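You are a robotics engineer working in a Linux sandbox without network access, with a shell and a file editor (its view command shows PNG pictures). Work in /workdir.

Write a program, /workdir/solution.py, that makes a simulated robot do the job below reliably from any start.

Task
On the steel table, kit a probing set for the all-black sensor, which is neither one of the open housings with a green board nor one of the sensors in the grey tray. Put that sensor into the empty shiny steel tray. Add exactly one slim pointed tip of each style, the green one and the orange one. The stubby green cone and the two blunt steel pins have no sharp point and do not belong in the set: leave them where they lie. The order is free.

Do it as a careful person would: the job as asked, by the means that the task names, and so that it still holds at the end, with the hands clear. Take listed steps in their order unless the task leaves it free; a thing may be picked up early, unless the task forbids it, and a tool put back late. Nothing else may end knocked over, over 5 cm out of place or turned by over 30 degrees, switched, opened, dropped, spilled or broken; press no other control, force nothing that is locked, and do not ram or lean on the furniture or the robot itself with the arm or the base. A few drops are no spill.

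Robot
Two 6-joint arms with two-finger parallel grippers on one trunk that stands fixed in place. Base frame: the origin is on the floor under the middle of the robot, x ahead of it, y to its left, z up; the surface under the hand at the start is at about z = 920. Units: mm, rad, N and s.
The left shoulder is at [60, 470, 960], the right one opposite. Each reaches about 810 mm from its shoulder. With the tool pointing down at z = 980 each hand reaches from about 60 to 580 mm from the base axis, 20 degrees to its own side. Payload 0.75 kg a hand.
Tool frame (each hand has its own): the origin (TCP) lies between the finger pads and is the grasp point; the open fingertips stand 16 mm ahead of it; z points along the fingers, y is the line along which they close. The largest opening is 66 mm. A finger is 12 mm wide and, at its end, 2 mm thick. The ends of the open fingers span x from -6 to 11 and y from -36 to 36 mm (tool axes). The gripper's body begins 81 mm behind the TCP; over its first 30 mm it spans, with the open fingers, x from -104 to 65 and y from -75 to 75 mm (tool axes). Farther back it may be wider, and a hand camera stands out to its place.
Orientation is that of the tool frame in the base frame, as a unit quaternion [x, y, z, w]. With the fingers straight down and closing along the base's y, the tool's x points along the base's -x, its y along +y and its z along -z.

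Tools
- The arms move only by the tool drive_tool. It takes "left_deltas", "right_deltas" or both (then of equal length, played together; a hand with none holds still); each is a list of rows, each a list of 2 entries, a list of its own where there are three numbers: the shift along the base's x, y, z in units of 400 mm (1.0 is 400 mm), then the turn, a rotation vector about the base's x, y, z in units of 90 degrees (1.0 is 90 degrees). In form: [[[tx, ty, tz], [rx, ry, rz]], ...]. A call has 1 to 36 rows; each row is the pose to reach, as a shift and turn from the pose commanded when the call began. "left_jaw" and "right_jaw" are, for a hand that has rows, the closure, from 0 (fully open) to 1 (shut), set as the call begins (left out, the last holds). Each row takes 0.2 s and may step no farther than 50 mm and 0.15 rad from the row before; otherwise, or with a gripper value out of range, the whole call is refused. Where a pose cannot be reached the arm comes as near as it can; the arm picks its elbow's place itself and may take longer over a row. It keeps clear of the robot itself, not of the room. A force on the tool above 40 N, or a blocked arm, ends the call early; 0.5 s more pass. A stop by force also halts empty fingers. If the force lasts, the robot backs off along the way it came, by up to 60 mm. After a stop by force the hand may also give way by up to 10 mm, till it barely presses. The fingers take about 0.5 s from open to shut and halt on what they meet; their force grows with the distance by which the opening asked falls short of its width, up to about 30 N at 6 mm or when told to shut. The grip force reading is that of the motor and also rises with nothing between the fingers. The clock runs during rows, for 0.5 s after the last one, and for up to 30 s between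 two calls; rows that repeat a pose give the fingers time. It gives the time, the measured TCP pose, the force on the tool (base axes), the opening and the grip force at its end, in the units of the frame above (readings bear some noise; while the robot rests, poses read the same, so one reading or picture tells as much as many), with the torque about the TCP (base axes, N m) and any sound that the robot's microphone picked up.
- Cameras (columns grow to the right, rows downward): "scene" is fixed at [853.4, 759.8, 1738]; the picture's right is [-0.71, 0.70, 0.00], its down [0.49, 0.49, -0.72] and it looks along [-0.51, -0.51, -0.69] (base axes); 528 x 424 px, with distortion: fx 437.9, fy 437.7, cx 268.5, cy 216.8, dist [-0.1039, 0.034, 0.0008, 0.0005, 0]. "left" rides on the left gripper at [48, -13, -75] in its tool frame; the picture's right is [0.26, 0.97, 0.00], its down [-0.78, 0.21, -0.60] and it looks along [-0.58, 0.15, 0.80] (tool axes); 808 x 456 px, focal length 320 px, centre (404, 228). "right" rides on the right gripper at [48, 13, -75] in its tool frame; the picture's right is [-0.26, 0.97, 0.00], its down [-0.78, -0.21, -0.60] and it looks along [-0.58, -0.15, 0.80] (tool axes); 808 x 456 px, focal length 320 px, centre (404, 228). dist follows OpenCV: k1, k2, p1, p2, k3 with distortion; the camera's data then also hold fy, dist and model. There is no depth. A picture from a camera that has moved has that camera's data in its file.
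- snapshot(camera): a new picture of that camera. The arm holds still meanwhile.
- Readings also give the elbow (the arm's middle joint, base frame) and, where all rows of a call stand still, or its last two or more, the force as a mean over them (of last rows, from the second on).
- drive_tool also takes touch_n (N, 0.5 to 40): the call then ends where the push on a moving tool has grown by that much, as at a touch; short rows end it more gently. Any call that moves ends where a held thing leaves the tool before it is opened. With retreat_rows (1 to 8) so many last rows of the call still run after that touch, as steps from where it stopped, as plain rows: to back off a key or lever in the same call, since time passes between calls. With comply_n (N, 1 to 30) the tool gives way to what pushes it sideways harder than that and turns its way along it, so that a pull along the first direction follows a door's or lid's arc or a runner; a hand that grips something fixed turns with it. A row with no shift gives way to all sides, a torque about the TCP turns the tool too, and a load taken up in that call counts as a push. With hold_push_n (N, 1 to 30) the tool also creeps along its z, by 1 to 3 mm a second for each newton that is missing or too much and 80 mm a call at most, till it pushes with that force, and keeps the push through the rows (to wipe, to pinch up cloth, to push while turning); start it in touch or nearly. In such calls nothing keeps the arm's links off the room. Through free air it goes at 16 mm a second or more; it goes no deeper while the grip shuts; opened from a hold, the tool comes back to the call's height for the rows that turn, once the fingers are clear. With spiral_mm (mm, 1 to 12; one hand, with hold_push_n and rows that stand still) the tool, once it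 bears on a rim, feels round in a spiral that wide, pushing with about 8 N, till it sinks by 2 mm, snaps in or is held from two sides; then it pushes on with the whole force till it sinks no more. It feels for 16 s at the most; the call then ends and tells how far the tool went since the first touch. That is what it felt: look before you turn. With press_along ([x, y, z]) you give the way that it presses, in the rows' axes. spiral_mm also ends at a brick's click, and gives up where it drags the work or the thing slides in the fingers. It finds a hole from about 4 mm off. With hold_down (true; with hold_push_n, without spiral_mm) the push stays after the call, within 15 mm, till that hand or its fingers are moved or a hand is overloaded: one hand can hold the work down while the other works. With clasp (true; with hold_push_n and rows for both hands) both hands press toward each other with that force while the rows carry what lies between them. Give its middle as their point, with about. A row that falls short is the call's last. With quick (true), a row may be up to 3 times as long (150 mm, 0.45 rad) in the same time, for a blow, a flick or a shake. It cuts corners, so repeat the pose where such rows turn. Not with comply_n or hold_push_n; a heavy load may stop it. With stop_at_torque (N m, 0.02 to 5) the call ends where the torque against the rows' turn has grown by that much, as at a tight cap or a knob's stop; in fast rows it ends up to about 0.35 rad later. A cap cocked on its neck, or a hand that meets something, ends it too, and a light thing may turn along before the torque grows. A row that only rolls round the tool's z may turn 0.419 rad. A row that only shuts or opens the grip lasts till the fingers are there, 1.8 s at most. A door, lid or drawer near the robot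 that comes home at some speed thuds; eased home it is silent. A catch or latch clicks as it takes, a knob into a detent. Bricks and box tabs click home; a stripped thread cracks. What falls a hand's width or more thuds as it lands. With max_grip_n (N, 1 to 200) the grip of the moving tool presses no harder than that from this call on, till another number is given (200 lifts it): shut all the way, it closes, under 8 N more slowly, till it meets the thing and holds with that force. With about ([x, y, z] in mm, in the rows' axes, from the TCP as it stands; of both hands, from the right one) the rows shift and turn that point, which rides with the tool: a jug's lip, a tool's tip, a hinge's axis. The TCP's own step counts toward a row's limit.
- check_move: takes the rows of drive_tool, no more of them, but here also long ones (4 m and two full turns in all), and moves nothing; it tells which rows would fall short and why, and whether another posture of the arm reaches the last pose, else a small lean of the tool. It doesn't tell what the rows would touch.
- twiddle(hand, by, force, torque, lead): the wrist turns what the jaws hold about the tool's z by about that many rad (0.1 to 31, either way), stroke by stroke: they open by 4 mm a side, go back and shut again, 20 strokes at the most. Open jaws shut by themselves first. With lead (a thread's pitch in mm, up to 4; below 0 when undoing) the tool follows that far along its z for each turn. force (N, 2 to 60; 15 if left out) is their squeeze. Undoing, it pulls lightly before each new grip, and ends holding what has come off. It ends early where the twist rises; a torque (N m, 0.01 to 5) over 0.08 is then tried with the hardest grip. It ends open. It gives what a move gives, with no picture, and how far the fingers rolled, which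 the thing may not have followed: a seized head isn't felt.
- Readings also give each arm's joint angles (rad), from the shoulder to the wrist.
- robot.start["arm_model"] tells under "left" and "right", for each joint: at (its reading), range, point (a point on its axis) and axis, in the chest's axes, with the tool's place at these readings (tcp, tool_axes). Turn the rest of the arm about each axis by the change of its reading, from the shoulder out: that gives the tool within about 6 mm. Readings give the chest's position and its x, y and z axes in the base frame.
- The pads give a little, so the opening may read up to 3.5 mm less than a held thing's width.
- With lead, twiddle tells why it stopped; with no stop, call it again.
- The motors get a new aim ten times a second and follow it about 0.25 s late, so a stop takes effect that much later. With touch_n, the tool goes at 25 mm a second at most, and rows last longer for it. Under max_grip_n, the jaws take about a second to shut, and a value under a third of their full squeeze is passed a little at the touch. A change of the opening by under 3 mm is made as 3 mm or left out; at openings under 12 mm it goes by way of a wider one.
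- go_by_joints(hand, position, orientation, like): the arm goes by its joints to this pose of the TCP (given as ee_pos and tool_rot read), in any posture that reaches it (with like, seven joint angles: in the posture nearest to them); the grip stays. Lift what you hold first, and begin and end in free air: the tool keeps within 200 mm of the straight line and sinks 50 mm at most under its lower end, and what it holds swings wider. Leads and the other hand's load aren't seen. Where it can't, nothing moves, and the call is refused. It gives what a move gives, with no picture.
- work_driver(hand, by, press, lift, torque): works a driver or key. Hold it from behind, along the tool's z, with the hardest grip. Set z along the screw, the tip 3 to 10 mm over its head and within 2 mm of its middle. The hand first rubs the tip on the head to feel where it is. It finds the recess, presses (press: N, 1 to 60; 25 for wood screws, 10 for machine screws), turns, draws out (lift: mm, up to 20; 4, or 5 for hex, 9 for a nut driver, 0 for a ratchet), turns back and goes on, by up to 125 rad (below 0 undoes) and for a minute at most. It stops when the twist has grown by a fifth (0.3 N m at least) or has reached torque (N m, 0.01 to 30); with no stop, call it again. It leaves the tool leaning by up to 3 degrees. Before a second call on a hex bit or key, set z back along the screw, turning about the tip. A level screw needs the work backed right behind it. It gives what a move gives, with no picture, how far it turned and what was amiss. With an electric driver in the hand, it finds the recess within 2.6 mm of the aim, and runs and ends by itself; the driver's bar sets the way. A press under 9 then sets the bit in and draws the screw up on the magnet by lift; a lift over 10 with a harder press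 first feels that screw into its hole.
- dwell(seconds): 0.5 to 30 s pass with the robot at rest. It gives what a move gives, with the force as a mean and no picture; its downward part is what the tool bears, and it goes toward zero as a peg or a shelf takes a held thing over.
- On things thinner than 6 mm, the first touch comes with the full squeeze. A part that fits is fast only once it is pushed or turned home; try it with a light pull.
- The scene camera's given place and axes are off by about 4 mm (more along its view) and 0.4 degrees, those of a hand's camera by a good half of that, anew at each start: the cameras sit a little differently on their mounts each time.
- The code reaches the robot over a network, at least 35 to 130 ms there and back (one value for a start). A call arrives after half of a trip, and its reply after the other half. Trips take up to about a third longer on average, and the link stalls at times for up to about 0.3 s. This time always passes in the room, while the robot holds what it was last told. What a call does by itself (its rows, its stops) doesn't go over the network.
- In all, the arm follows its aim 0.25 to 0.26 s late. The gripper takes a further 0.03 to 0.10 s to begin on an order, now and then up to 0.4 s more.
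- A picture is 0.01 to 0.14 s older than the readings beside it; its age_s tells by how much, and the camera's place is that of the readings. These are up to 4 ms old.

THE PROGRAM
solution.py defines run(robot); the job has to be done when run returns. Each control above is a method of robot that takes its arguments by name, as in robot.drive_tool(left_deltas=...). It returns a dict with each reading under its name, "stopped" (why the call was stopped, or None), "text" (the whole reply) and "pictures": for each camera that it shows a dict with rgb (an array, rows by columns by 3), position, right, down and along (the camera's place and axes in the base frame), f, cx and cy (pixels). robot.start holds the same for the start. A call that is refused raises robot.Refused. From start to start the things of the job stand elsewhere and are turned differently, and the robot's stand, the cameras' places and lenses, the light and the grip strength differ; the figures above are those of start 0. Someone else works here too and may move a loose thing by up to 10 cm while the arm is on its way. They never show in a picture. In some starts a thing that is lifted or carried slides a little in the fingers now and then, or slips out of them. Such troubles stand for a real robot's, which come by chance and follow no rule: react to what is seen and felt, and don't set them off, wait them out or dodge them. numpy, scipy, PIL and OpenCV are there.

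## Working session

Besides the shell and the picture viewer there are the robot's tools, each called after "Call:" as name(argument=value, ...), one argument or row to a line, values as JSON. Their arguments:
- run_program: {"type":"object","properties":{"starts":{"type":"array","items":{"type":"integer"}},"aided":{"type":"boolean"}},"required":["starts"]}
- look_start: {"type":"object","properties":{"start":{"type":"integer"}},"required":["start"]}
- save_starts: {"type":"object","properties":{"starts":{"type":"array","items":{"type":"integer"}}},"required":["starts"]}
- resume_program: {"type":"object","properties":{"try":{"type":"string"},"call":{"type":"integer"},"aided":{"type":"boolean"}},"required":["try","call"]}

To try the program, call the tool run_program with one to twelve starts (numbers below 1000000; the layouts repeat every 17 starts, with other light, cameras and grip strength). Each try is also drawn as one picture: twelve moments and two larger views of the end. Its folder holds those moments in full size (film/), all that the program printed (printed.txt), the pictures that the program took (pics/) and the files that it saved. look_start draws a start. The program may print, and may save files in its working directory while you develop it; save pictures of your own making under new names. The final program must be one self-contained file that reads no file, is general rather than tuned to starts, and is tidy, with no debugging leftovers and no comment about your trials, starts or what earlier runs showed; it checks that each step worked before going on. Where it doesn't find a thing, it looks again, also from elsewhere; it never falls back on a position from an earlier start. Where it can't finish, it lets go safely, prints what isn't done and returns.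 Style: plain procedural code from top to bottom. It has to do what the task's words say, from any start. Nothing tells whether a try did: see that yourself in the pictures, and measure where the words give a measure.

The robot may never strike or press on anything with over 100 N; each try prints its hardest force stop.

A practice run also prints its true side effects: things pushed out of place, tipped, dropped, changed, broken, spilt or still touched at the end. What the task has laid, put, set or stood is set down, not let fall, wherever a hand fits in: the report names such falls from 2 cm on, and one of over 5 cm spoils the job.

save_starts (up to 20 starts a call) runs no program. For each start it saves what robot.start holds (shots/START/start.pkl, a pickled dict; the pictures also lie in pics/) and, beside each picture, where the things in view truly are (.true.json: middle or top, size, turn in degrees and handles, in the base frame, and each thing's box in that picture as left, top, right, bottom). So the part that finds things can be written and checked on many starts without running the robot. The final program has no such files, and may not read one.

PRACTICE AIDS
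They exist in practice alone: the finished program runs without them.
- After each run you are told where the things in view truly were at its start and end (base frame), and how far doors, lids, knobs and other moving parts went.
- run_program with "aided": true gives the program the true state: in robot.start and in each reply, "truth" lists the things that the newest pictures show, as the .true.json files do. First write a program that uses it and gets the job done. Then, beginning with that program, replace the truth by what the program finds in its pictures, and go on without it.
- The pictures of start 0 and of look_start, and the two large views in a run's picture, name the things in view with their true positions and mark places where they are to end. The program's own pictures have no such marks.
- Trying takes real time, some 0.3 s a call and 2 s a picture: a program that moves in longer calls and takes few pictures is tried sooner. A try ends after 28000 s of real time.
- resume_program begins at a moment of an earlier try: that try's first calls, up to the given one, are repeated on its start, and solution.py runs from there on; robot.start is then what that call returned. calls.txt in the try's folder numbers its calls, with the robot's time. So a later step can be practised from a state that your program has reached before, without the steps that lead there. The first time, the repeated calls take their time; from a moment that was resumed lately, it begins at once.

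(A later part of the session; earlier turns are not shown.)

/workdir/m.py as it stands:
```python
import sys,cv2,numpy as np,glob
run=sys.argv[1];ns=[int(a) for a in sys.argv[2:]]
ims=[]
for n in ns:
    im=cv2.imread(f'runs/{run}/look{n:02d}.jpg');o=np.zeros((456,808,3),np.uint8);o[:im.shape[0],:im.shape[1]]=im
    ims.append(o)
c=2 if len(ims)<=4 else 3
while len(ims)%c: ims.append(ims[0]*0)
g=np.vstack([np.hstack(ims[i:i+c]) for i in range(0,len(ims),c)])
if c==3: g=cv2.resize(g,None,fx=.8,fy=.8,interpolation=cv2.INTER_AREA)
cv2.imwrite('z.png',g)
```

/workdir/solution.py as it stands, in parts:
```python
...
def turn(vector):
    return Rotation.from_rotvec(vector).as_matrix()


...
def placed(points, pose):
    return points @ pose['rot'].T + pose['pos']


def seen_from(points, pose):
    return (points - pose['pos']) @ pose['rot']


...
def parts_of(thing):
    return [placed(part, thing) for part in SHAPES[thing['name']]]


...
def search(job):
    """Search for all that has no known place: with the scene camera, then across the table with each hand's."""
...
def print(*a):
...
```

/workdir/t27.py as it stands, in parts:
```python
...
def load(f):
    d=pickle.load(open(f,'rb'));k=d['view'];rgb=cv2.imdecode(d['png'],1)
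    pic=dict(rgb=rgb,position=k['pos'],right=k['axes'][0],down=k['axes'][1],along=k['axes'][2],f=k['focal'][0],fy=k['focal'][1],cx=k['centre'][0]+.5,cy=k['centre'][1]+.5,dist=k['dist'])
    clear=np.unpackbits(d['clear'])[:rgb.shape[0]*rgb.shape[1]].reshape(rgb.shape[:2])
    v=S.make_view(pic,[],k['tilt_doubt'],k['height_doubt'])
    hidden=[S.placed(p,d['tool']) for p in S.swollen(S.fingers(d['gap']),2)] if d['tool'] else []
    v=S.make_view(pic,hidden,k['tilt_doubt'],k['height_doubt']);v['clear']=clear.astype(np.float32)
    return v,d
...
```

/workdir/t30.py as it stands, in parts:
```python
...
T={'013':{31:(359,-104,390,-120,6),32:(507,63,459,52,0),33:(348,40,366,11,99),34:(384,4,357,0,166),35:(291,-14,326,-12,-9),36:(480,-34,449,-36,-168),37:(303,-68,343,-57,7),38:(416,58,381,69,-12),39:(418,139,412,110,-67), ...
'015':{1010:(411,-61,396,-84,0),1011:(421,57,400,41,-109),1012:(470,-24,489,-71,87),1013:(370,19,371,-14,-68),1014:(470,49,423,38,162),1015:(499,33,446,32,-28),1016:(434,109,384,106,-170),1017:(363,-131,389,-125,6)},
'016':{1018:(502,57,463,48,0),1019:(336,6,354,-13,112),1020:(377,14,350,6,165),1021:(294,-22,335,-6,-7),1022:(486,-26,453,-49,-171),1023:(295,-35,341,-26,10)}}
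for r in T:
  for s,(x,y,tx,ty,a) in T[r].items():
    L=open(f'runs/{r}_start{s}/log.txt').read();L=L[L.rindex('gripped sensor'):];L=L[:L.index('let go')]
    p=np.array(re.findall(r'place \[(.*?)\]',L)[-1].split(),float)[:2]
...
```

Call:
run_program(
  starts=[43,44,45,46,47,48,49,50,51,52,53,54],
)

```text
start 43: the program ran to its end; ended at 148 s after 79 calls; force stops 0; side effects: none; picture: runs/017_start43/film.png
truly, at the start (base frame, mm): pressure sensor middle [600.0, 216.0, 957.0], turned -144.0 degrees; steel tray middle [490.0, -64.0, 945.0], turned 86.0 degrees; dosing nozzle middle [510.0, -217.0, 927.0], turned 0.0 degrees; dosing nozzle middle [410.0, -217.0, 927.0], turned 0.0 degrees; tumbling cone middle [632.0, -132.0, 932.0], turned -54.0 degrees; eight millimetre gauge pin middle [631.0, -213.0, 925.0], turned 0.0 degrees; nine millimetre gauge pin middle [371.0, 177.0, 926.0], turned 0.0 degrees
truly, at the end (base frame, mm): pressure sensor middle [476.0, -23.0, 961.0], turned 173.0 degrees; steel tray middle [490.0, -67.0, 945.0], turned 86.0 degrees; dosing nozzle middle [458.0, -83.0, 931.0], turned -90.0 degrees; dosing nozzle middle [453.0, -116.0, 931.0], turned -90.0 degrees; tumbling cone middle [632.0, -132.0, 932.0], turned -54.0 degrees; eight millimetre gauge pin middle [631.0, -213.0, 925.0], turned 0.0 degrees; nine millimetre gauge pin middle [371.0, 177.0, 926.0], turned 0.0 degrees; staked housing middle [590.0, -485.0, 937.0], turned -95.0 degrees; returned sensor middle [590.0, -660.0, 961.0], turned 1.0 degrees; staked housing middle [730.0, -515.0, 937.0], turned -94.0 degrees
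END [1, 1, 1] looks 27 clock 147.8 force 31 cpu 11 [[-49.0, 38.0], [-16.0, 34.0], [41.0, 17.0]]

start 44: the program ran to its end; ended at 230 s after 115 calls; force stops 0; side effects: none; picture: runs/017_start44/film.png
truly, at the start (base frame, mm): pressure sensor middle [647.0, 174.0, 957.0], turned 70.0 degrees; steel tray middle [375.0, -17.0, 945.0], turned -68.0 degrees; dosing nozzle middle [510.0, -217.0, 927.0], turned 0.0 degrees; dosing nozzle middle [410.0, -217.0, 927.0], turned 0.0 degrees; tumbling cone middle [625.0, -24.0, 932.0], turned -160.0 degrees; eight millimetre gauge pin middle [631.0, -213.0, 925.0], turned 0.0 degrees; nine millimetre gauge pin middle [371.0, 177.0, 926.0], turned 0.0 degrees
truly, at the end (base frame, mm): pressure sensor middle [376.0, 2.0, 961.0], turned 79.0 degrees; steel tray middle [373.0, -16.0, 945.0], turned -68.0 degrees; dosing nozzle middle [363.0, -85.0, 931.0], turned 15.0 degrees; dosing nozzle middle [408.0, -49.0, 931.0], turned -56.0 degrees; tumbling cone middle [625.0, -24.0, 932.0], turned -160.0 degrees; eight millimetre gauge pin middle [631.0, -213.0, 925.0], turned 0.0 degrees; nine millimetre gauge pin middle [371.0, 177.0, 926.0], turned 0.0 degrees; staked housing middle [590.0, -485.0, 937.0], turned -95.0 degrees; returned sensor middle [590.0, -660.0, 961.0], turned 1.0 degrees
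STOP left stopped in row 6 (left hand): the held thing left the tool; the commanded pose is now the measured one 126.4
SLIPPED sensor [ 661.  169. 1041.]
END [1, 1, 2] looks 39 clock 230.1 force 34 cpu 39 [[-43.0, -4.0], [-71.0, 40.0], [29.0, -1.0]]

start 45: the program ran to its end; ended at 190 s after 103 calls; force stops 0; side effects: none; picture: runs/017_start45/film.png
truly, at the start (base frame, mm): pressure sensor middle [634.0, 251.0, 957.0], turned -77.0 degrees; steel tray middle [430.0, 37.0, 945.0], turned 163.0 degrees; dosing nozzle middle [510.0, -117.0, 927.0], turned 0.0 degrees; dosing nozzle middle [410.0, -117.0, 927.0], turned 0.0 degrees; tumbling cone middle [602.0, 74.0, 932.0], turned -168.0 degrees; eight millimetre gauge pin middle [631.0, -113.0, 925.0], turned 0.0 degrees; nine millimetre gauge pin middle [371.0, 277.0, 926.0], turned 0.0 degrees
truly, at the end (base frame, mm): pressure sensor middle [453.0, 47.0, 961.0], turned -126.0 degrees; steel tray middle [426.0, 39.0, 945.0], turned 163.0 degrees; dosing nozzle middle [390.0, 29.0, 931.0], turned 48.0 degrees; dosing nozzle middle [364.0, 21.0, 931.0], turned -21.0 degrees; tumbling cone middle [602.0, 74.0, 932.0], turned -168.0 degrees; eight millimetre gauge pin middle [631.0, -113.0, 925.0], turned 0.0 degrees; nine millimetre gauge pin middle [371.0, 277.0, 926.0], turned 0.0 degrees; returned sensor middle [590.0, -560.0, 961.0], turned 1.0 degrees; staked housing middle [590.0, -385.0, 937.0], turned -95.0 degrees; returned sensor middle [710.0, -560.0, 961.0], turned 2.0 degrees; incoming tray middle [710.0, -560.0, 930.0], turned 0.0 degrees; staked housing middle [730.0, -415.0, 937.0], turned -94.0 degrees
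END [2, 1, 1] looks 36 clock 189.8 force 32 cpu 12 [[43.0, 38.0], [13.0, 13.0], [-33.0, -27.0]]

start 46: the program ran to its end; ended at 152 s after 85 calls; force stops 0; side effects: none; picture: runs/017_start46/film.png
truly, at the start (base frame, mm): pressure sensor middle [544.0, 265.0, 957.0], turned -49.0 degrees; steel tray middle [447.0, 28.0, 945.0], turned -28.0 degrees; dosing nozzle middle [560.0, -167.0, 927.0], turned 0.0 degrees; dosing nozzle middle [460.0, -167.0, 927.0], turned 0.0 degrees; tumbling cone middle [674.0, -50.0, 932.0], turned -5.0 degrees; eight millimetre gauge pin middle [681.0, -163.0, 925.0], turned 0.0 degrees; nine millimetre gauge pin middle [421.0, 227.0, 926.0], turned 0.0 degrees
truly, at the end (base frame, mm): pressure sensor middle [493.0, 19.0, 961.0], turned -51.0 degrees; steel tray middle [445.0, 30.0, 945.0], turned -28.0 degrees; dosing nozzle middle [437.0, 22.0, 931.0], turned -30.0 degrees; dosing nozzle middle [393.0, 42.0, 931.0], turned -30.0 degrees; tumbling cone middle [674.0, -50.0, 932.0], turned -5.0 degrees; eight millimetre gauge pin middle [681.0, -163.0, 925.0], turned 0.0 degrees; nine millimetre gauge pin middle [421.0, 227.0, 926.0], turned 0.0 degrees; staked housing middle [640.0, -435.0, 937.0], turned -95.0 degrees; returned sensor middle [640.0, -610.0, 961.0], turned 1.0 degrees
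END [1, 1, 1] looks 30 clock 151.8 force 33 cpu 12 [[52.0, 20.0], [7.0, 18.0], [-51.0, -16.0]]

start 47: the program ran to its end; ended at 148 s after 82 calls; force stops 0; side effects: none; picture: runs/017_start47/film.png
truly, at the start (base frame, mm): pressure sensor middle [606.0, 195.0, 957.0], turned 177.0 degrees; steel tray middle [384.0, 104.0, 945.0], turned -170.0 degrees; dosing nozzle middle [560.0, -67.0, 927.0], turned 0.0 degrees; dosing nozzle middle [460.0, -67.0, 927.0], turned 0.0 degrees; tumbling cone middle [754.0, -71.0, 932.0], turned 148.0 degrees; eight millimetre gauge pin middle [681.0, -63.0, 925.0], turned 0.0 degrees; nine millimetre gauge pin middle [421.0, 327.0, 926.0], turned 0.0 degrees
truly, at the end (base frame, mm): pressure sensor middle [417.0, 116.0, 961.0], turned 162.0 degrees; steel tray middle [383.0, 105.0, 945.0], turned -170.0 degrees; dosing nozzle middle [326.0, 142.0, 931.0], turned 6.0 degrees; dosing nozzle middle [337.0, 74.0, 931.0], turned 1.0 degrees; tumbling cone middle [754.0, -71.0, 932.0], turned 148.0 degrees; eight millimetre gauge pin middle [681.0, -63.0, 925.0], turned 0.0 degrees; nine millimetre gauge pin middle [421.0, 327.0, 926.0], turned 0.0 degrees; returned sensor middle [640.0, -510.0, 961.0], turned 1.0 degrees; staked housing middle [640.0, -335.0, 937.0], turned -95.0 degrees
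END [1, 1, 1] looks 30 clock 148.4 force 32 cpu 12 [[-51.0, -39.0], [-50.0, 30.0], [40.0, 3.0]]

start 48: the program ran to its end; ended at 164 s after 87 calls; force stops 0; side effects: none; picture: runs/017_start48/film.png
truly, at the start (base frame, mm): pressure sensor middle [596.0, 168.0, 957.0], turned -66.0 degrees; steel tray middle [390.0, -122.0, 945.0], turned 6.0 degrees; dosing nozzle middle [560.0, -267.0, 927.0], turned 0.0 degrees; dosing nozzle middle [460.0, -267.0, 927.0], turned 0.0 degrees; tumbling cone middle [685.0, -122.0, 932.0], turned -59.0 degrees; eight millimetre gauge pin middle [681.0, -263.0, 925.0], turned 0.0 degrees; nine millimetre gauge pin middle [421.0, 127.0, 926.0], turned 0.0 degrees; staked housing middle [640.0, -535.0, 937.0], turned -95.0 degrees
truly, at the end (base frame, mm): pressure sensor middle [354.0, -113.0, 961.0], turned -108.0 degrees; steel tray middle [393.0, -123.0, 945.0], turned 6.0 degrees; dosing nozzle middle [442.0, -161.0, 931.0], turned 158.0 degrees; dosing nozzle middle [452.0, -92.0, 931.0], turned -46.0 degrees; tumbling cone middle [685.0, -122.0, 932.0], turned -59.0 degrees; eight millimetre gauge pin middle [681.0, -263.0, 925.0], turned 0.0 degrees; nine millimetre gauge pin middle [421.0, 127.0, 926.0], turned 0.0 degrees; staked housing middle [640.0, -535.0, 937.0], turned -95.0 degrees; returned sensor middle [640.0, -710.0, 961.0], turned 1.0 degrees
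END [1, 1, 1] looks 29 clock 163.8 force 32 cpu 10 [[52.0, 16.0], [52.0, -32.0], [-36.0, 12.0]]

start 49: the program ran to its end; ended at 146 s after 83 calls; force stops 0; side effects: none; picture: runs/017_start49/film.png
truly, at the start (base frame, mm): pressure sensor middle [619.0, 207.0, 957.0], turned 179.0 degrees; steel tray middle [460.0, 50.0, 945.0], turned 0.0 degrees; dosing nozzle middle [510.0, -117.0, 927.0], turned 0.0 degrees; dosing nozzle middle [410.0, -117.0, 927.0], turned 0.0 degrees; tumbling cone middle [664.0, 99.0, 932.0], turned 119.0 degrees; eight millimetre gauge pin middle [631.0, -113.0, 925.0], turned 0.0 degrees; nine millimetre gauge pin middle [371.0, 277.0, 926.0], turned 0.0 degrees
truly, at the end (base frame, mm): pressure sensor middle [495.0, 64.0, 961.0], turned 148.0 degrees; steel tray middle [457.0, 52.0, 945.0], turned 0.0 degrees; dosing nozzle middle [431.0, 23.0, 931.0], turned -14.0 degrees; dosing nozzle middle [406.0, 32.0, 931.0], turned -13.0 degrees; tumbling cone middle [664.0, 99.0, 932.0], turned 119.0 degrees; eight millimetre gauge pin middle [631.0, -113.0, 925.0], turned 0.0 degrees; nine millimetre gauge pin middle [371.0, 277.0, 926.0], turned 0.0 degrees; returned sensor middle [590.0, -560.0, 961.0], turned 1.0 degrees; staked housing middle [590.0, -385.0, 937.0], turned -95.0 degrees; returned sensor middle [710.0, -560.0, 961.0], turned 2.0 degrees; incoming tray middle [710.0, -560.0, 930.0], turned 0.0 degrees
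END [1, 1, 1] looks 29 clock 145.8 force 31 cpu 11 [[-53.0, -29.0], [-29.0, -37.0], [40.0, 19.0]]

start 50: the program ran to its end; ended at 154 s after 82 calls; force stops 0; side effects: none; picture: runs/017_start50/film.png
truly, at the start (base frame, mm): pressure sensor middle [645.0, 291.0, 957.0], turned -123.0 degrees; steel tray middle [366.0, 11.0, 945.0], turned 99.0 degrees; dosing nozzle middle [510.0, -167.0, 927.0], turned 0.0 degrees; dosing nozzle middle [410.0, -167.0, 927.0], turned 0.0 degrees; tumbling cone middle [531.0, -63.0, 932.0], turned -122.0 degrees; eight millimetre gauge pin middle [631.0, -163.0, 925.0], turned 0.0 degrees; nine millimetre gauge pin middle [371.0, 227.0, 926.0], turned 0.0 degrees
truly, at the end (base frame, mm): pressure sensor middle [345.0, 34.0, 961.0], turned -170.0 degrees; steel tray middle [360.0, 14.0, 945.0], turned 98.0 degrees; dosing nozzle middle [388.0, -34.0, 931.0], turned -3.0 degrees; dosing nozzle middle [354.0, -38.0, 931.0], turned -46.0 degrees; tumbling cone middle [531.0, -63.0, 932.0], turned -122.0 degrees; eight millimetre gauge pin middle [631.0, -163.0, 925.0], turned 0.0 degrees; nine millimetre gauge pin middle [371.0, 227.0, 926.0], turned 0.0 degrees; staked housing middle [590.0, -435.0, 937.0], turned -95.0 degrees; returned sensor middle [590.0, -610.0, 961.0], turned 1.0 degrees; returned sensor middle [710.0, -610.0, 961.0], turned 2.0 degrees
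END [1, 1, 1] looks 28 clock 154.0 force 31 cpu 10 [[-54.0, 22.0], [-63.0, -15.0], [34.0, 6.0]]

start 51: the program ran to its end; ended at 148 s after 80 calls; force stops 0; side effects: none; picture: runs/017_start51/film.png
truly, at the start (base frame, mm): pressure sensor middle [656.0, 286.0, 957.0], turned -84.0 degrees; steel tray middle [355.0, 0.0, 945.0], turned 165.0 degrees; dosing nozzle middle [510.0, -167.0, 927.0], turned 0.0 degrees; dosing nozzle middle [410.0, -167.0, 927.0], turned 0.0 degrees; tumbling cone middle [684.0, 46.0, 932.0], turned 23.0 degrees; eight millimetre gauge pin middle [631.0, -163.0, 925.0], turned 0.0 degrees; nine millimetre gauge pin middle [371.0, 227.0, 926.0], turned 0.0 degrees
truly, at the end (base frame, mm): pressure sensor middle [387.0, 1.0, 961.0], turned -135.0 degrees; steel tray middle [352.0, 2.0, 945.0], turned 165.0 degrees; dosing nozzle middle [311.0, 54.0, 931.0], turned -15.0 degrees; dosing nozzle middle [306.0, -19.0, 931.0], turned -30.0 degrees; tumbling cone middle [684.0, 46.0, 932.0], turned 23.0 degrees; eight millimetre gauge pin middle [631.0, -163.0, 925.0], turned 0.0 degrees; nine millimetre gauge pin middle [371.0, 227.0, 926.0], turned 0.0 degrees; staked housing middle [590.0, -435.0, 937.0], turned -95.0 degrees; returned sensor middle [590.0, -610.0, 961.0], turned 1.0 degrees; returned sensor middle [710.0, -610.0, 961.0], turned 2.0 degrees; incoming tray middle [710.0, -610.0, 930.0], turned 0.0 degrees; staked housing middle [730.0, -465.0, 937.0], turned -94.0 degrees
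END [1, 1, 1] looks 28 clock 148.4 force 35 cpu 10 [[44.0, 48.0], [59.0, -21.0], [-31.0, -1.0]]

start 52: the program ran to its end; ended at 162 s after 83 calls; force stops 0; side effects: none; picture: runs/017_start52/film.png
truly, at the start (base frame, mm): pressure sensor middle [623.0, 149.0, 957.0], turned -175.0 degrees; steel tray middle [330.0, -14.0, 945.0], turned -8.0 degrees; dosing nozzle middle [510.0, -217.0, 927.0], turned 0.0 degrees; dosing nozzle middle [410.0, -217.0, 927.0], turned 0.0 degrees; tumbling cone middle [706.0, 11.0, 932.0], turned -169.0 degrees; eight millimetre gauge pin middle [631.0, -213.0, 925.0], turned 0.0 degrees; nine millimetre gauge pin middle [371.0, 177.0, 926.0], turned 0.0 degrees
truly, at the end (base frame, mm): pressure sensor middle [362.0, -21.0, 961.0], turned 153.0 degrees; steel tray middle [324.0, -11.0, 945.0], turned -9.0 degrees; dosing nozzle middle [267.0, -45.0, 931.0], turned -15.0 degrees; dosing nozzle middle [287.0, 19.0, 931.0], turned -16.0 degrees; tumbling cone middle [706.0, 11.0, 932.0], turned -169.0 degrees; eight millimetre gauge pin middle [631.0, -213.0, 925.0], turned 0.0 degrees; nine millimetre gauge pin middle [371.0, 177.0, 926.0], turned 0.0 degrees; staked housing middle [590.0, -485.0, 937.0], turned -95.0 degrees; returned sensor middle [590.0, -660.0, 961.0], turned 1.0 degrees
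END [1, 1, 1] looks 29 clock 162.3 force 30 cpu 11 [[41.0, -7.0], [51.0, 54.0], [-39.0, 6.0]]

start 53: the program ran to its end; ended at 158 s after 85 calls; force stops 0; side effects: none; picture: runs/017_start53/film.png
truly, at the start (base frame, mm): pressure sensor middle [663.0, 250.0, 957.0], turned -40.0 degrees; steel tray middle [452.0, -33.0, 945.0], turned -169.0 degrees; dosing nozzle middle [510.0, -217.0, 927.0], turned 0.0 degrees; dosing nozzle middle [410.0, -217.0, 927.0], turned 0.0 degrees; tumbling cone middle [661.0, -81.0, 932.0], turned -144.0 degrees; eight millimetre gauge pin middle [631.0, -213.0, 925.0], turned 0.0 degrees; nine millimetre gauge pin middle [371.0, 177.0, 926.0], turned 0.0 degrees
truly, at the end (base frame, mm): pressure sensor middle [498.0, -11.0, 961.0], turned -70.0 degrees; steel tray middle [458.0, -29.0, 945.0], turned -169.0 degrees; dosing nozzle middle [407.0, -33.0, 931.0], turned -74.0 degrees; dosing nozzle middle [425.0, -63.0, 931.0], turned -6.0 degrees; tumbling cone middle [661.0, -81.0, 932.0], turned -144.0 degrees; eight millimetre gauge pin middle [631.0, -213.0, 925.0], turned 0.0 degrees; nine millimetre gauge pin middle [371.0, 177.0, 926.0], turned 0.0 degrees; staked housing middle [590.0, -485.0, 937.0], turned -95.0 degrees; returned sensor middle [590.0, -660.0, 961.0], turned 1.0 degrees; staked housing middle [730.0, -515.0, 937.0], turned -94.0 degrees
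END [1, 1, 1] looks 30 clock 158.2 force 30 cpu 10 [[-40.0, -31.0], [-67.0, 9.0], [44.0, 14.0]]

start 54: the program ran to its end; ended at 153 s after 79 calls; force stops 0; side effects: none; picture: runs/017_start54/film.png
truly, at the start (base frame, mm): pressure sensor middle [605.0, 283.0, 957.0], turned -83.0 degrees; steel tray middle [345.0, -55.0, 945.0], turned 8.0 degrees; dosing nozzle middle [510.0, -217.0, 927.0], turned 0.0 degrees; dosing nozzle middle [410.0, -217.0, 927.0], turned 0.0 degrees; tumbling cone middle [732.0, -205.0, 932.0], turned -177.0 degrees; eight millimetre gauge pin middle [631.0, -213.0, 925.0], turned 0.0 degrees; nine millimetre gauge pin middle [371.0, 177.0, 926.0], turned 0.0 degrees
truly, at the end (base frame, mm): pressure sensor middle [277.0, -56.0, 961.0], turned -145.0 degrees; steel tray middle [339.0, -52.0, 945.0], turned 8.0 degrees; dosing nozzle middle [375.0, -22.0, 931.0], turned 14.0 degrees; dosing nozzle middle [404.0, -60.0, 931.0], turned -43.0 degrees; tumbling cone middle [732.0, -205.0, 932.0], turned -177.0 degrees; eight millimetre gauge pin middle [631.0, -213.0, 925.0], turned 0.0 degrees; nine millimetre gauge pin middle [371.0, 177.0, 926.0], turned 0.0 degrees; staked housing middle [590.0, -485.0, 937.0], turned -95.0 degrees; returned sensor middle [590.0, -660.0, 961.0], turned 1.0 degrees; staked housing middle [730.0, -515.0, 937.0], turned -94.0 degrees; returned sensor middle [710.0, -660.0, 961.0], turned 2.0 degrees
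END [1, 1, 1] looks 27 clock 152.9 force 30 cpu 10 [[49.0, -22.0], [37.0, 16.0], [-66.0, 14.0]]
```

```bash
cd /workdir && for s in 43 44 45 46 47 48 49 50 51 52 53 54; do echo "== $s $(tac runs/017_start$s/log.txt | sed '/gripped sensor/q' | tac | sed '/let go/q' | grep "look\|place\|set down" | sed -E 's/.*(score.*)/\1/; s/.*(NONE [^ ]*).*/\1/; s/ lean.*//' | tr -s ' ' | tr '\n' ';')"; done; grep -v "move \|twist\|force" runs/017_start45/log.txt | cut -c1-170 | sed -n 1,22p; python m.py 017_start54 19 20 21 22 23 24 25 26 27
```

```text
== 43 score 0.69 share 0.49 moved [ 4.1 7.2 -9.5]; place [45. 18. 72.];score 0.74 share 0.23 moved [-6. -1.3 7.1]; set down at [ 2.9 1.3 -1.5] 7 17.7;
== 44 score 0.65 share 0.37 moved [-5.4 -1.3 7.7]; place [27. -9. 72.];NONE 0.68/0.13/0.00;score 0.68 share 0.50 moved [14.9 0.9 -1.5]; place [27. -9. 72.];NONE 0.65/0.09/0.00; set down at [ 1.1 -2.6 1. ] 7 16.8;
== 45 score 0.54 share 0.43 moved [-3.5 -3.4 -1.8]; place [-27. -27. 72.];NONE 0.68/0.12/0.00;score 0.58 share 0.42 moved [-9.6 -9. 7. ]; place [-27. -27. 72.];NONE 0.82/0.07/0.00; set down at [ 0.8 -1.3 -6.1] 12 17.3;
== 46 score 0.59 share 0.41 moved [ 3.7 -1.6 -1.3]; place [-36. -18. 74.];NONE 0.14/0.34/0.00;score 0.65 share 0.40 moved [-10.3 4.6 7.4]; place [-36. -18. 74.];NONE 0.21/0.35/0.00; set down at [ 3.7 -0.1 -5.4] 12 17.3;
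== 47 score 0.59 share 0.50 moved [-5.7 -1. 5.1]; place [36. 9. 73.];NONE 0.19/0.11/0.00;score 0.63 share 0.47 moved [ 1.9 -1.5 -6.4]; place [36. 9. 73.];NONE 0.19/0.11/0.00; set down at [ 0.6 -1.9 1.2] 3 17.5;
== 48 score 0.68 share 0.40 moved [-10.5 5.3 -7.9]; place [-36. 27. 76.];score 0.77 share 0.25 moved [ 7.1 -4.1 2.5]; set down at [ 0.8 -0.5 4.5] 3 17.1;
== 49 score 0.62 share 0.49 moved [ 0.8 -6.1 -1.1]; place [36. 18. 69.];NONE 0.20/0.33/0.00;score 0.66 share 0.45 moved [-8. -4.5 0.9]; place [36. 18. 69.];NONE 0.21/0.33/0.00; set down at [ 1.9 -1.5 -3.8] 12 18.0;
== 50 score 0.67 share 0.42 moved [-19.6 -4.4 1.6]; place [36. 9. 74.];score 0.75 share 0.23 moved [13. -7.4 -2.2]; set down at [1.5 0.9 2. ] 3 17.1;
== 51 score 0.64 share 0.50 moved [ -1.2 5.9 -22.3]; place [-27. -9. 73.];score 0.75 share 0.13 moved [ 0.5 -4.1 7.7]; set down at [1.6 0.1 4.9] 3 17.3;
== 52 score 0.62 share 0.45 moved [ 6. -27.2 1.7]; place [-36. 9. 67.];NONE 0.27/0.24/0.00;score 0.68 share 0.45 moved [-18.7 4.3 7.4]; place [-36. 9. 67.];NONE 0.26/0.21/0.00; set down at [ 0.3 -1.1 2.9] 3 17.2;
== 53 score 0.60 share 0.47 moved [-5. 9.9 -7.9]; place [36. 9. 69.];NONE 0.24/0.28/0.00;score 0.68 share 0.40 moved [ 7. 1.4 -7.5]; place [36. 9. 69.];NONE 0.23/0.32/0.00; set down at [ 3. -1.2 6.5] 3 17.7;
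== 54 score 0.64 share 0.43 moved [-13.7 9. -7.6]; place [-45. 0. 72.];score 0.72 share 0.29 moved [3. 5.7 5.3]; set down at [ 1.1 -1.7 0.8] 7 17.3;
  look 1 t=0 wide tray: [435.9  37.1 919.8] yaw 163 tilt 0.0 score 0.61 share 1.00
  look 2 t=0 wide green tip: [ 414. -129.  928.] yaw 93 tilt 0.0 score 0.83 share 1.00
  look 3 t=0 wide orange tip: [ 512.5 -129.4  928. ] yaw 91 tilt 0.0 score 0.87 share 1.00
  look 4 t=0 wide sensor: [634.  249.9 920. ] yaw -76 tilt 0.0 score 0.70 share 1.00
=== kit green tip 1
  look 5 t=10 right tray: [431.3  28.  911.8] yaw 164 tilt 2.5 score 0.72 share 0.66 moved [-4.7 -9.2 -8.2]
  look 6 t=12 right green tip: [ 410.9 -129.4  929.6] yaw 90 tilt 0.2 score 1.00 share 1.00 moved [-3.2 -0.5  1.6]
  grasp [ 411. -127.  936.] lean 1.0 cost 0.2 [0. 0. 0.] 0
  look 7 t=18 right green tip: NONE 0.63/0.46/0.00 0.63/0.45/0.00 0.63/0.46/0.00
  look 8 t=26 right green tip: NONE 
  look 9 t=29 right green tip: NONE 0.56/0.30/0.00 0.56/0.30/0.00 0.40/0.43/0.00
  look 10 t=34 right green tip: NONE 
=== kit green tip 2
  look 11 t=38 wide green tip: [330.9 -96.7 928. ] yaw 129 tilt 0.0 score 0.82 share 1.00
  look 12 t=42 right green tip: [ 328.6 -100.3  929.4] yaw 128 tilt 0.2 score 1.02 share 1.00 moved [-2.4 -3.6  1.4]
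  grasp [327. -98. 936.] lean 1.0 cost 0.5 [0. 0. 0.] 0
  look 13 t=49 right green tip: [328.9 -99.3 926.8] yaw 127 tilt 0.1 score 1.02 share 1.00 moved [ 0.4  1.3 -1.2]
  look 14 t=52 right green tip: [328.6 -99.7 927.6] yaw 127 tilt 0.0 score 0.96 share 1.00 moved [-0.3 -0.4 -0.4]
  off at grasp [0.9 0.2 2.7] True
  gripped green tip 13.8 [ 3.4 -0.3 10.5]
  look 15 t=61 right tray: [437.5  37.3 915.6] yaw 162 tilt 0.9 score 0.80 share 0.56 moved [ 1.5  0.2 -4.4]
  place [54. 54. 24.] lean 8.0 tilt 9.0 cost 3.3
```

View /workdir/z.png

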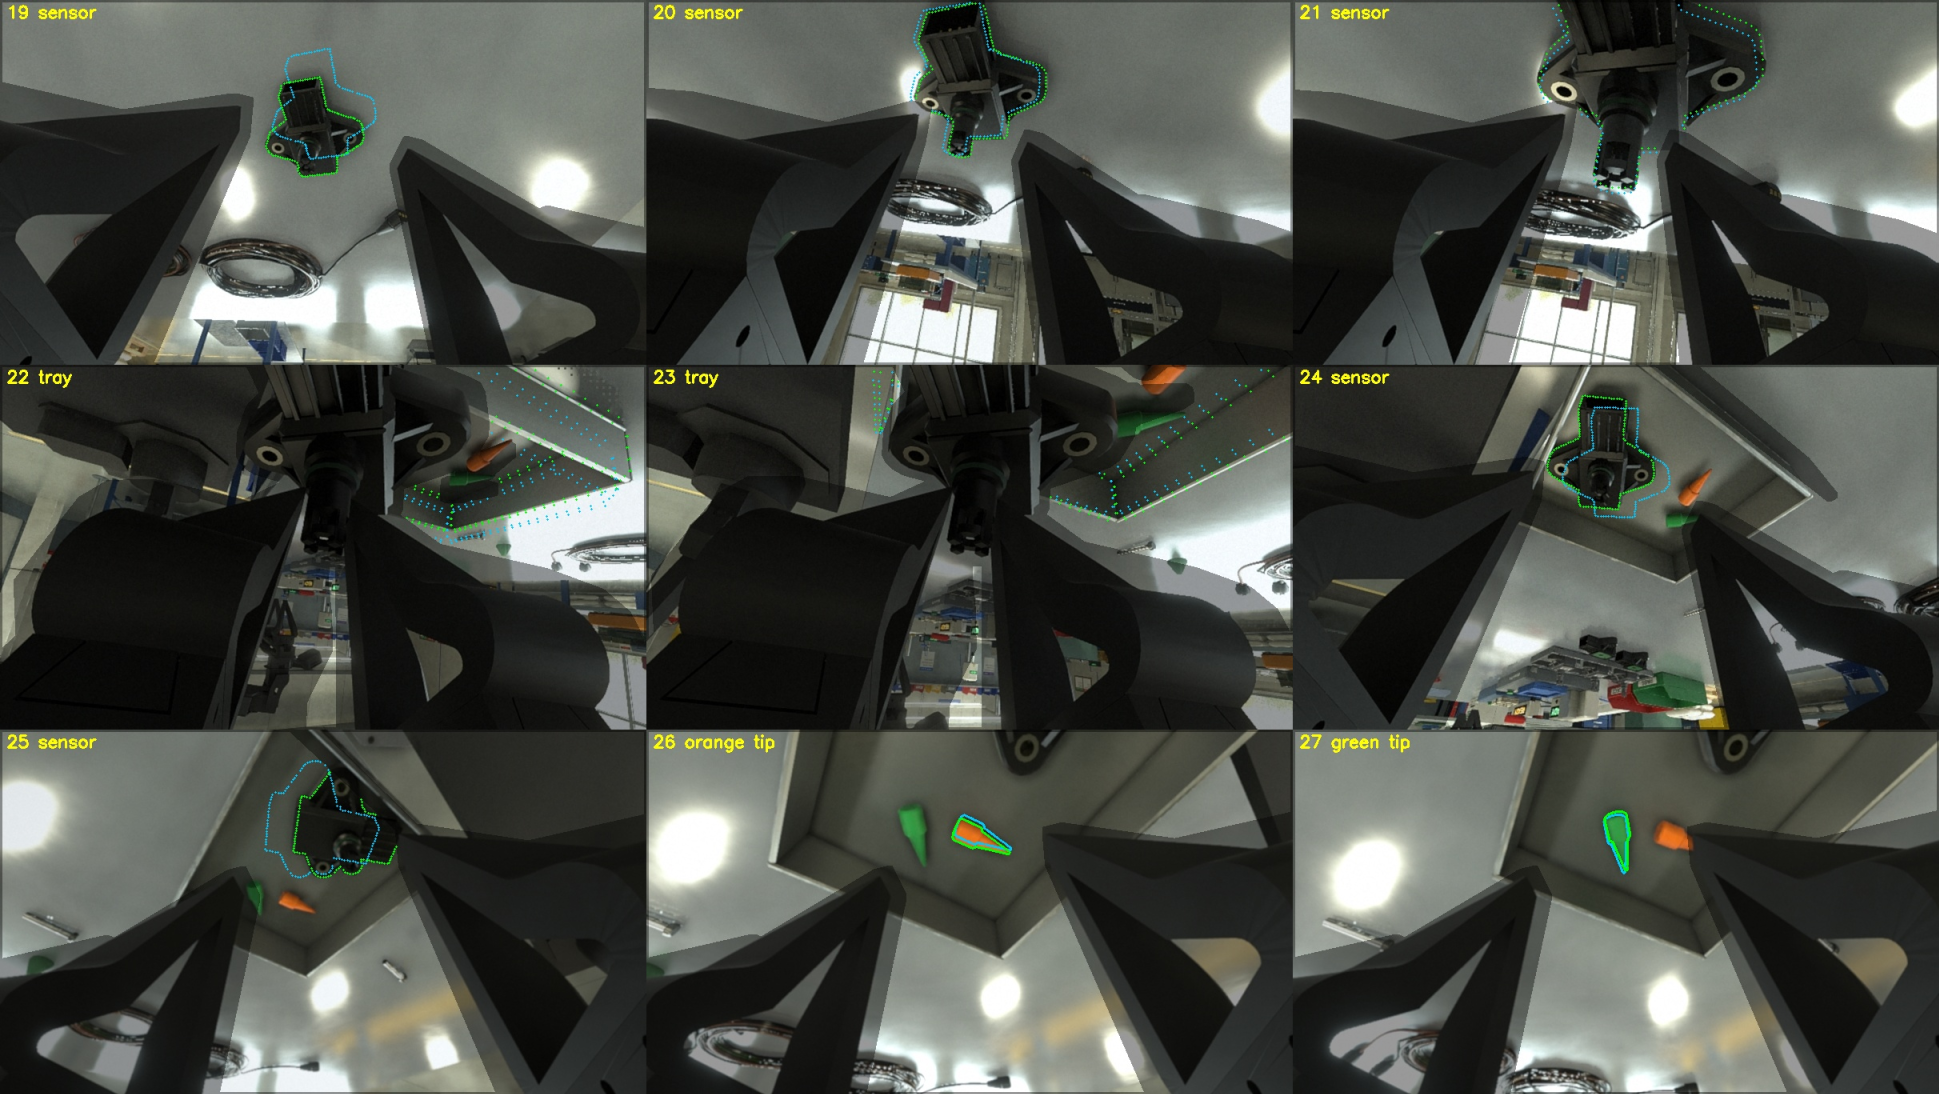

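```bash
cd /workdir && cat > t34.py <<'E'
import re,sys,numpy as np,glob,pickle
import solution as S
exec(open('t30.py').read().split('for r in T:')[0])
T['017']={43:(476,-23,490,-67,86),44:(376,2,373,-16,-68),45:(453,47,426,39,163),46:(493,19,445,30,-28),47:(417,116,383,105,-170),48:(354,-113,393,-123,6),49:(495,64,457,52,0),50:(345,34,360,14,98),51:(387,1,352,2,165),52:(362,-21,324,-11,-9),53:(498,-11,458,-29,-169),54:(277,-56,339,-52,8)}
for r in ('013','017'):
  es=[]
  for s,(x,y,tx,ty,a) in T[r].items():
    L=open(f'runs/{r}_start{s}/log.txt').read();L=L[L.rindex('gripped sensor'):];L=L[L.index('let go'):]
    n=int(re.search(r'look (\d+)',L)[1]);d=pickle.load(open(f'runs/{r}_start{s}/look{n:02d}.pkl','rb'))
    tray=d['things']['tray'];k=d['known']
    rot=S.turn(S.UP*np.radians(a))
    if rot[:,0]@tray['rot'][:,0]<0: rot=S.turn(S.UP*np.pi)@rot
    q=S.seen_from(np.array([x,y,920.]),dict(pos=np.array([tx,ty,920.]),rot=rot))
    e=(tray['rot']@(q-S.seen_from(k['pos'],tray)))[:2]
    k2=dict(k,pos=S.placed(q,tray))
    room=(S.TRAY_HALF-np.abs(S.seen_from(np.vstack(S.parts_of(k2)),tray)[:,:2])).min()
    es.append(e);print(r,s,'err',e.round(),'room',round(room),'looks',len(re.findall('look',open(f'runs/{r}_start{s}/log.txt').read().split('gripped sensor')[-1].split('let go')[0])))
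  es=np.array(es);print('mean',es.mean(0).round(1),'rms',np.sqrt((es**2).sum(1).mean()).round(1))
E
python t34.py
```

```text
013 31 err [5. 4.] room 22 looks 2
013 32 err [-2. -7.] room 20 looks 6
013 33 err [4. 0.] room 29 looks 2
013 34 err [-4.  3.] room 32 looks 2
013 35 err [-0.  7.] room 20 looks 2
013 36 err [-1.  8.] room 29 looks 4
013 37 err [-5. -4.] room 22 looks 2
013 38 err [ 4. -1.] room 26 looks 4
013 39 err [-1. -9.] room 28 looks 4
013 40 err [-6.  2.] room 27 looks 4
013 41 err [ 5. -2.] room 22 looks 4
013 42 err [-1. -3.] room 21 looks 2
mean [-0. -0.] rms 6.2
017 43 err [-3. -2.] room 18 looks 2
017 44 err [ 1. -6.] room 31 looks 4
017 45 err [-8. -6.] room 33 looks 4
017 46 err [-2. -7.] room 7 looks 4
017 47 err [-3.  1.] room 31 looks 4
017 48 err [-2. -9.] room 21 looks 2
017 49 err [-3. -2.] room 27 looks 4
017 50 err [ -3. -14.] room 26 looks 2
017 51 err [2. 2.] room 24 looks 2
017 52 err [2. 7.] room 23 looks 4
017 53 err [1. 7.] room 16 looks 4
017 54 err [-19.   6.] room 7 looks 2
mean [-3. -2.] rms 9.3
```

```bash
cd /workdir && for s in 54 50; do sed -n '/=== kit sensor/,/=== check/p' runs/017_start$s/log.txt | grep -v "force" | cut -c1-150; done; python m.py 017_start54 22 23
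```

```text
=== kit sensor 1
   move r 4 [ 348.  -51. 1070.] miss [-0.1 -0.2 -1.1] [-0.  -0.   0.2] stretch 575.0 gap 65.7
   move r 17 [ 330. -470. 1110.] miss [-1.5  0.6  2.3] [ 0.1 -0.3  0.4] stretch 449.0 gap 65.7
   move l 17 [ 270.   38. 1080.] miss [-1.1 -3.9  0.6] [ 0.1  0.3 -0. ] stretch 524.0 gap 65.9
  look 18 t=96 left tray: [328.9 -64.1 925.5] yaw 8 tilt 4.3 score 0.65 share 0.66 moved [ -5.  -13.9   5.5]
      twist [ 3.1 -2.9 -0.6] shift [-2.   6.1 -3.7]
   move l 15 [ 521.  308. 1090.] miss [-0.7  3.7 -3.2] [0.1 1.1 0.1] stretch 562.0 gap 65.9
  look 19 t=100 left sensor: [614.4 283.1 922.9] yaw -83 tilt 1.5 score 0.72 share 1.00 moved [ 23.5 -10.9   2.9]
      twist [ 4.3 -2.  -0.6] shift [-2.   6.1 -4.5]
  grasp [610. 287. 987.] lean 33.0 cost 0.0 [ 0  0 59] 2
   move l 11 [ 548.  310. 1035.] miss [-2.6  3.8 -0.3] [ 0.1  0.1 -0.2] stretch 478.0 gap 65.9
  look 20 t=106 left sensor: [611.7 290.8 921.9] yaw -81 tilt 1.0 score 0.69 share 0.94 moved [0.  4.3 1.9]
      twist [ 4.4 -0.9 -0.6] shift [-2.   6.1 -5.2]
   move l 8 [608. 292. 987.] miss [-3.   0.6 -0.2] [ 0.3  0.4 -0.2] stretch 509.0 gap 42.9
  look 21 t=108 left sensor: [605.7 291.9 919.4] yaw -82 tilt 0.8 score 0.62 share 0.54 moved [-3.9  1.  -0.6]
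      twist [ 4.1 -0.1 -0.7] shift [-2.   6.1 -4.7]
  off at grasp [ 1.8 -0.4 -0.6] True
  gripped sensor 17.3 [ 5.  -0.1  7.4]
   move l 7 [ 605.  292. 1071.] miss [-2.9  1.3 -0.7] [ 0.3  0.6 -0.1] stretch 546.0 gap 17.3
   move l 19 [ 178.   35. 1071.] miss [-0.7  5.4 -1.4] [0.3 0.1 0.4] stretch 411.0 gap 17.3
  look 22 t=117 left tray: [320.2 -41.1 912.4] yaw 10 tilt 2.1 score 0.64 share 0.43 moved [-13.7   9.   -7.6]
      twist [ 2.1 -0.6 -3.4] shift [14.8  9.3 -1.1]
  place [-45.   0.  72.] lean 32.0 tilt 0.0 cost 0.1
   move l 11 [ 289.  -56. 1068.] miss [-4.   2.4  0.4] [-0.2  0.   0.2] stretch 541.0 gap 17.3
  look 23 t=121 left tray: [336.9 -44.4 925.3] yaw 6 tilt 1.0 score 0.72 share 0.29 moved [3.  5.7 5.3]
      twist [ 2.8  0.1 -1.6] shift [13.9  0.  -6. ]
   move l 9 [289. -56. 989.] miss [ 1.2 -2.2  3.7] [-0.6 -0.   0.9] stretch 497.0 gap 17.3
   move l 3 [289. -56. 985.] miss [ 1.1 -1.7  7.8] [-1.5 -0.6  0.3] stretch 496.0 gap 17.3
  set down at [ 1.1 -1.7  0.8] 7 17.3
  let go 17.3 [290. -58. 993.]
   move l 5 [ 289.  -53. 1038.] miss [0.6 2.5 2.5] [-0.1 -0.  -0.3] stretch 517.0 gap 30.2
   move l 9 [ 256.   -1. 1090.] miss [ 0.   0.8 -0.3] [-0.2 -0.1  0.3] stretch 559.0 gap 65.9
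  look 24 t=133 left sensor: [276.6 -63.1 918.2] yaw -146 tilt 1.0 score 0.75 share 1.00 moved [-14.4  -3.8  -5.8]
      twist [ 2.6 -0.8 -1.6] shift [13.9  0.  -0.8]
=== check
=== kit sensor 1
   move r 4 [ 390.  -61. 1070.] miss [1.1 2.3 0.4] [ 0.1 -0.1  0. ] stretch 582.0 gap 65.5
   move r 16 [ 330. -470. 1110.] miss [ 2.3  0.3 -1. ] [-0.  -0.3 -0.2] stretch 427.0 gap 65.5
   move l 15 [ 302.   94. 1080.] miss [ 1.2  0.5 -0.6] [ 0.1  0.3 -0.2] stretch 497.0 gap 66.1
  look 18 t=97 left tray: [370.9   4.9 916.7] yaw 97 tilt 4.4 score 0.67 share 0.66 moved [ -5.5 -10.4  -3.3]
      twist [-0.   4.4  2.3] shift [14.7  8.   8.1]
   move l 14 [ 578.  308. 1090.] miss [-0.3  1.6 -0.4] [-0.   0.4  0.2] stretch 560.0 gap 66.1
  look 19 t=101 left sensor: [657.  303.2 920.2] yaw -123 tilt 1.4 score 0.72 share 1.00 moved [1.9 8.3 0.2]
      twist [-1.3  3.9  2.2] shift [14.7  8.   6.9]
  grasp [657. 300. 987.] lean 33.0 cost 0.0 [ 0  0 59] 2
   move l 10 [ 595.  323. 1035.] miss [-0.6 -0.3  4. ] [ 0.2 -0.  -0.1] stretch 482.0 gap 66.1
  look 20 t=106 left sensor: [661.6 292.4 920.3] yaw -126 tilt 0.3 score 0.64 share 0.91 moved [ 2.8 -7.2  0.3]
      twist [-1.4  3.5  2.2] shift [14.7  8.   6.2]
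   move l 8 [660. 293. 987.] miss [-0.7 -1.2 -1.2] [ 0.3  0.2 -0.1] stretch 530.0 gap 42.9
  look 21 t=109 left sensor: [658.7 292.2 925.7] yaw -126 tilt 0.8 score 0.65 share 0.49 moved [-3.5 -0.   5.7]
      twist [-1.8  4.2  2.2] shift [14.7  8.   0.5]
  off at grasp [-0.7 -0.8 -7.7] True
   move l 3 [656. 292. 987.] miss [-0.4 -0.5  1.5] [-0.1 -0.1 -0.2] stretch 526.0 gap 42.9
  look 22 t=111 left sensor: [656.7 291.1 919.2] yaw -121 tilt 1.2 score 0.60 share 0.52 moved [-1.4 -0.6 -0.8]
      twist [-1.4  5.4  2.3] shift [14.7  8.   1.3]
  off at grasp [ 3.3 -0.7  0.8] True
  gripped sensor 17.4 [ 5.5 -0.1  9.2]
   move l 7 [ 655.  292. 1072.] miss [-0.7  0.4 -1.5] [0.2 0.4 0. ] stretch 561.0 gap 17.4
   move l 19 [ 212.   84. 1073.] miss [-1.7  0.8 -1.2] [-0.1  0.1 -0.3] stretch 389.0 gap 17.4
  look 23 t=120 left tray: [356.7  10.9 921.6] yaw 101 tilt 1.1 score 0.67 share 0.42 moved [-19.6  -4.4   1.6]
      twist [-1.6  6.5  1.1] shift [38.5 16.   1.9]
  place [36.  9. 74.] lean 32.0 tilt 0.0 cost 0.0
   move l 8 [ 361.   49. 1070.] miss [-1.8 -0.4 -1.5] [ 0.2 -0.1 -0.2] stretch 485.0 gap 17.4
  look 24 t=123 left tray: [389.3   7.9 917.8] yaw 99 tilt 1.0 score 0.75 share 0.23 moved [13.  -7.4 -2.2]
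      twist [-2.   5.6  1.4] shift [22.9 24.1  3.4]
   move l 4 [ 361.   49. 1070.] miss [-0.1  0.8 -0.8] [ 0.2  0.  -0.1] stretch 499.0 gap 17.4
   move l 9 [361.  49. 991.] miss [1.5 0.9 5. ] [-0.9 -0.2  0.3] stretch 460.0 gap 17.1
  set down at [1.5 0.9 2. ] 3 17.1
  let go 17.1 [363.  50. 996.]
   move l 5 [ 363.   51. 1041.] miss [-0.9  0.4  3.3] [-0.1 -0.3 -0.2] stretch 483.0 gap 30.2
   move l 11 [ 330.   83. 1090.] miss [ 0.5 -1.7  0.1] [-0.5 -0.3 -0.3] stretch 559.0 gap 66.1
  look 25 t=135 left sensor: [362.   46.4 924.3] yaw -168 tilt 0.6 score 0.74 share 1.00 moved [-1.2 -2.6  0.3]
      twist [-1.8  5.   1.4] shift [22.9 24.1  2.9]
=== check
```

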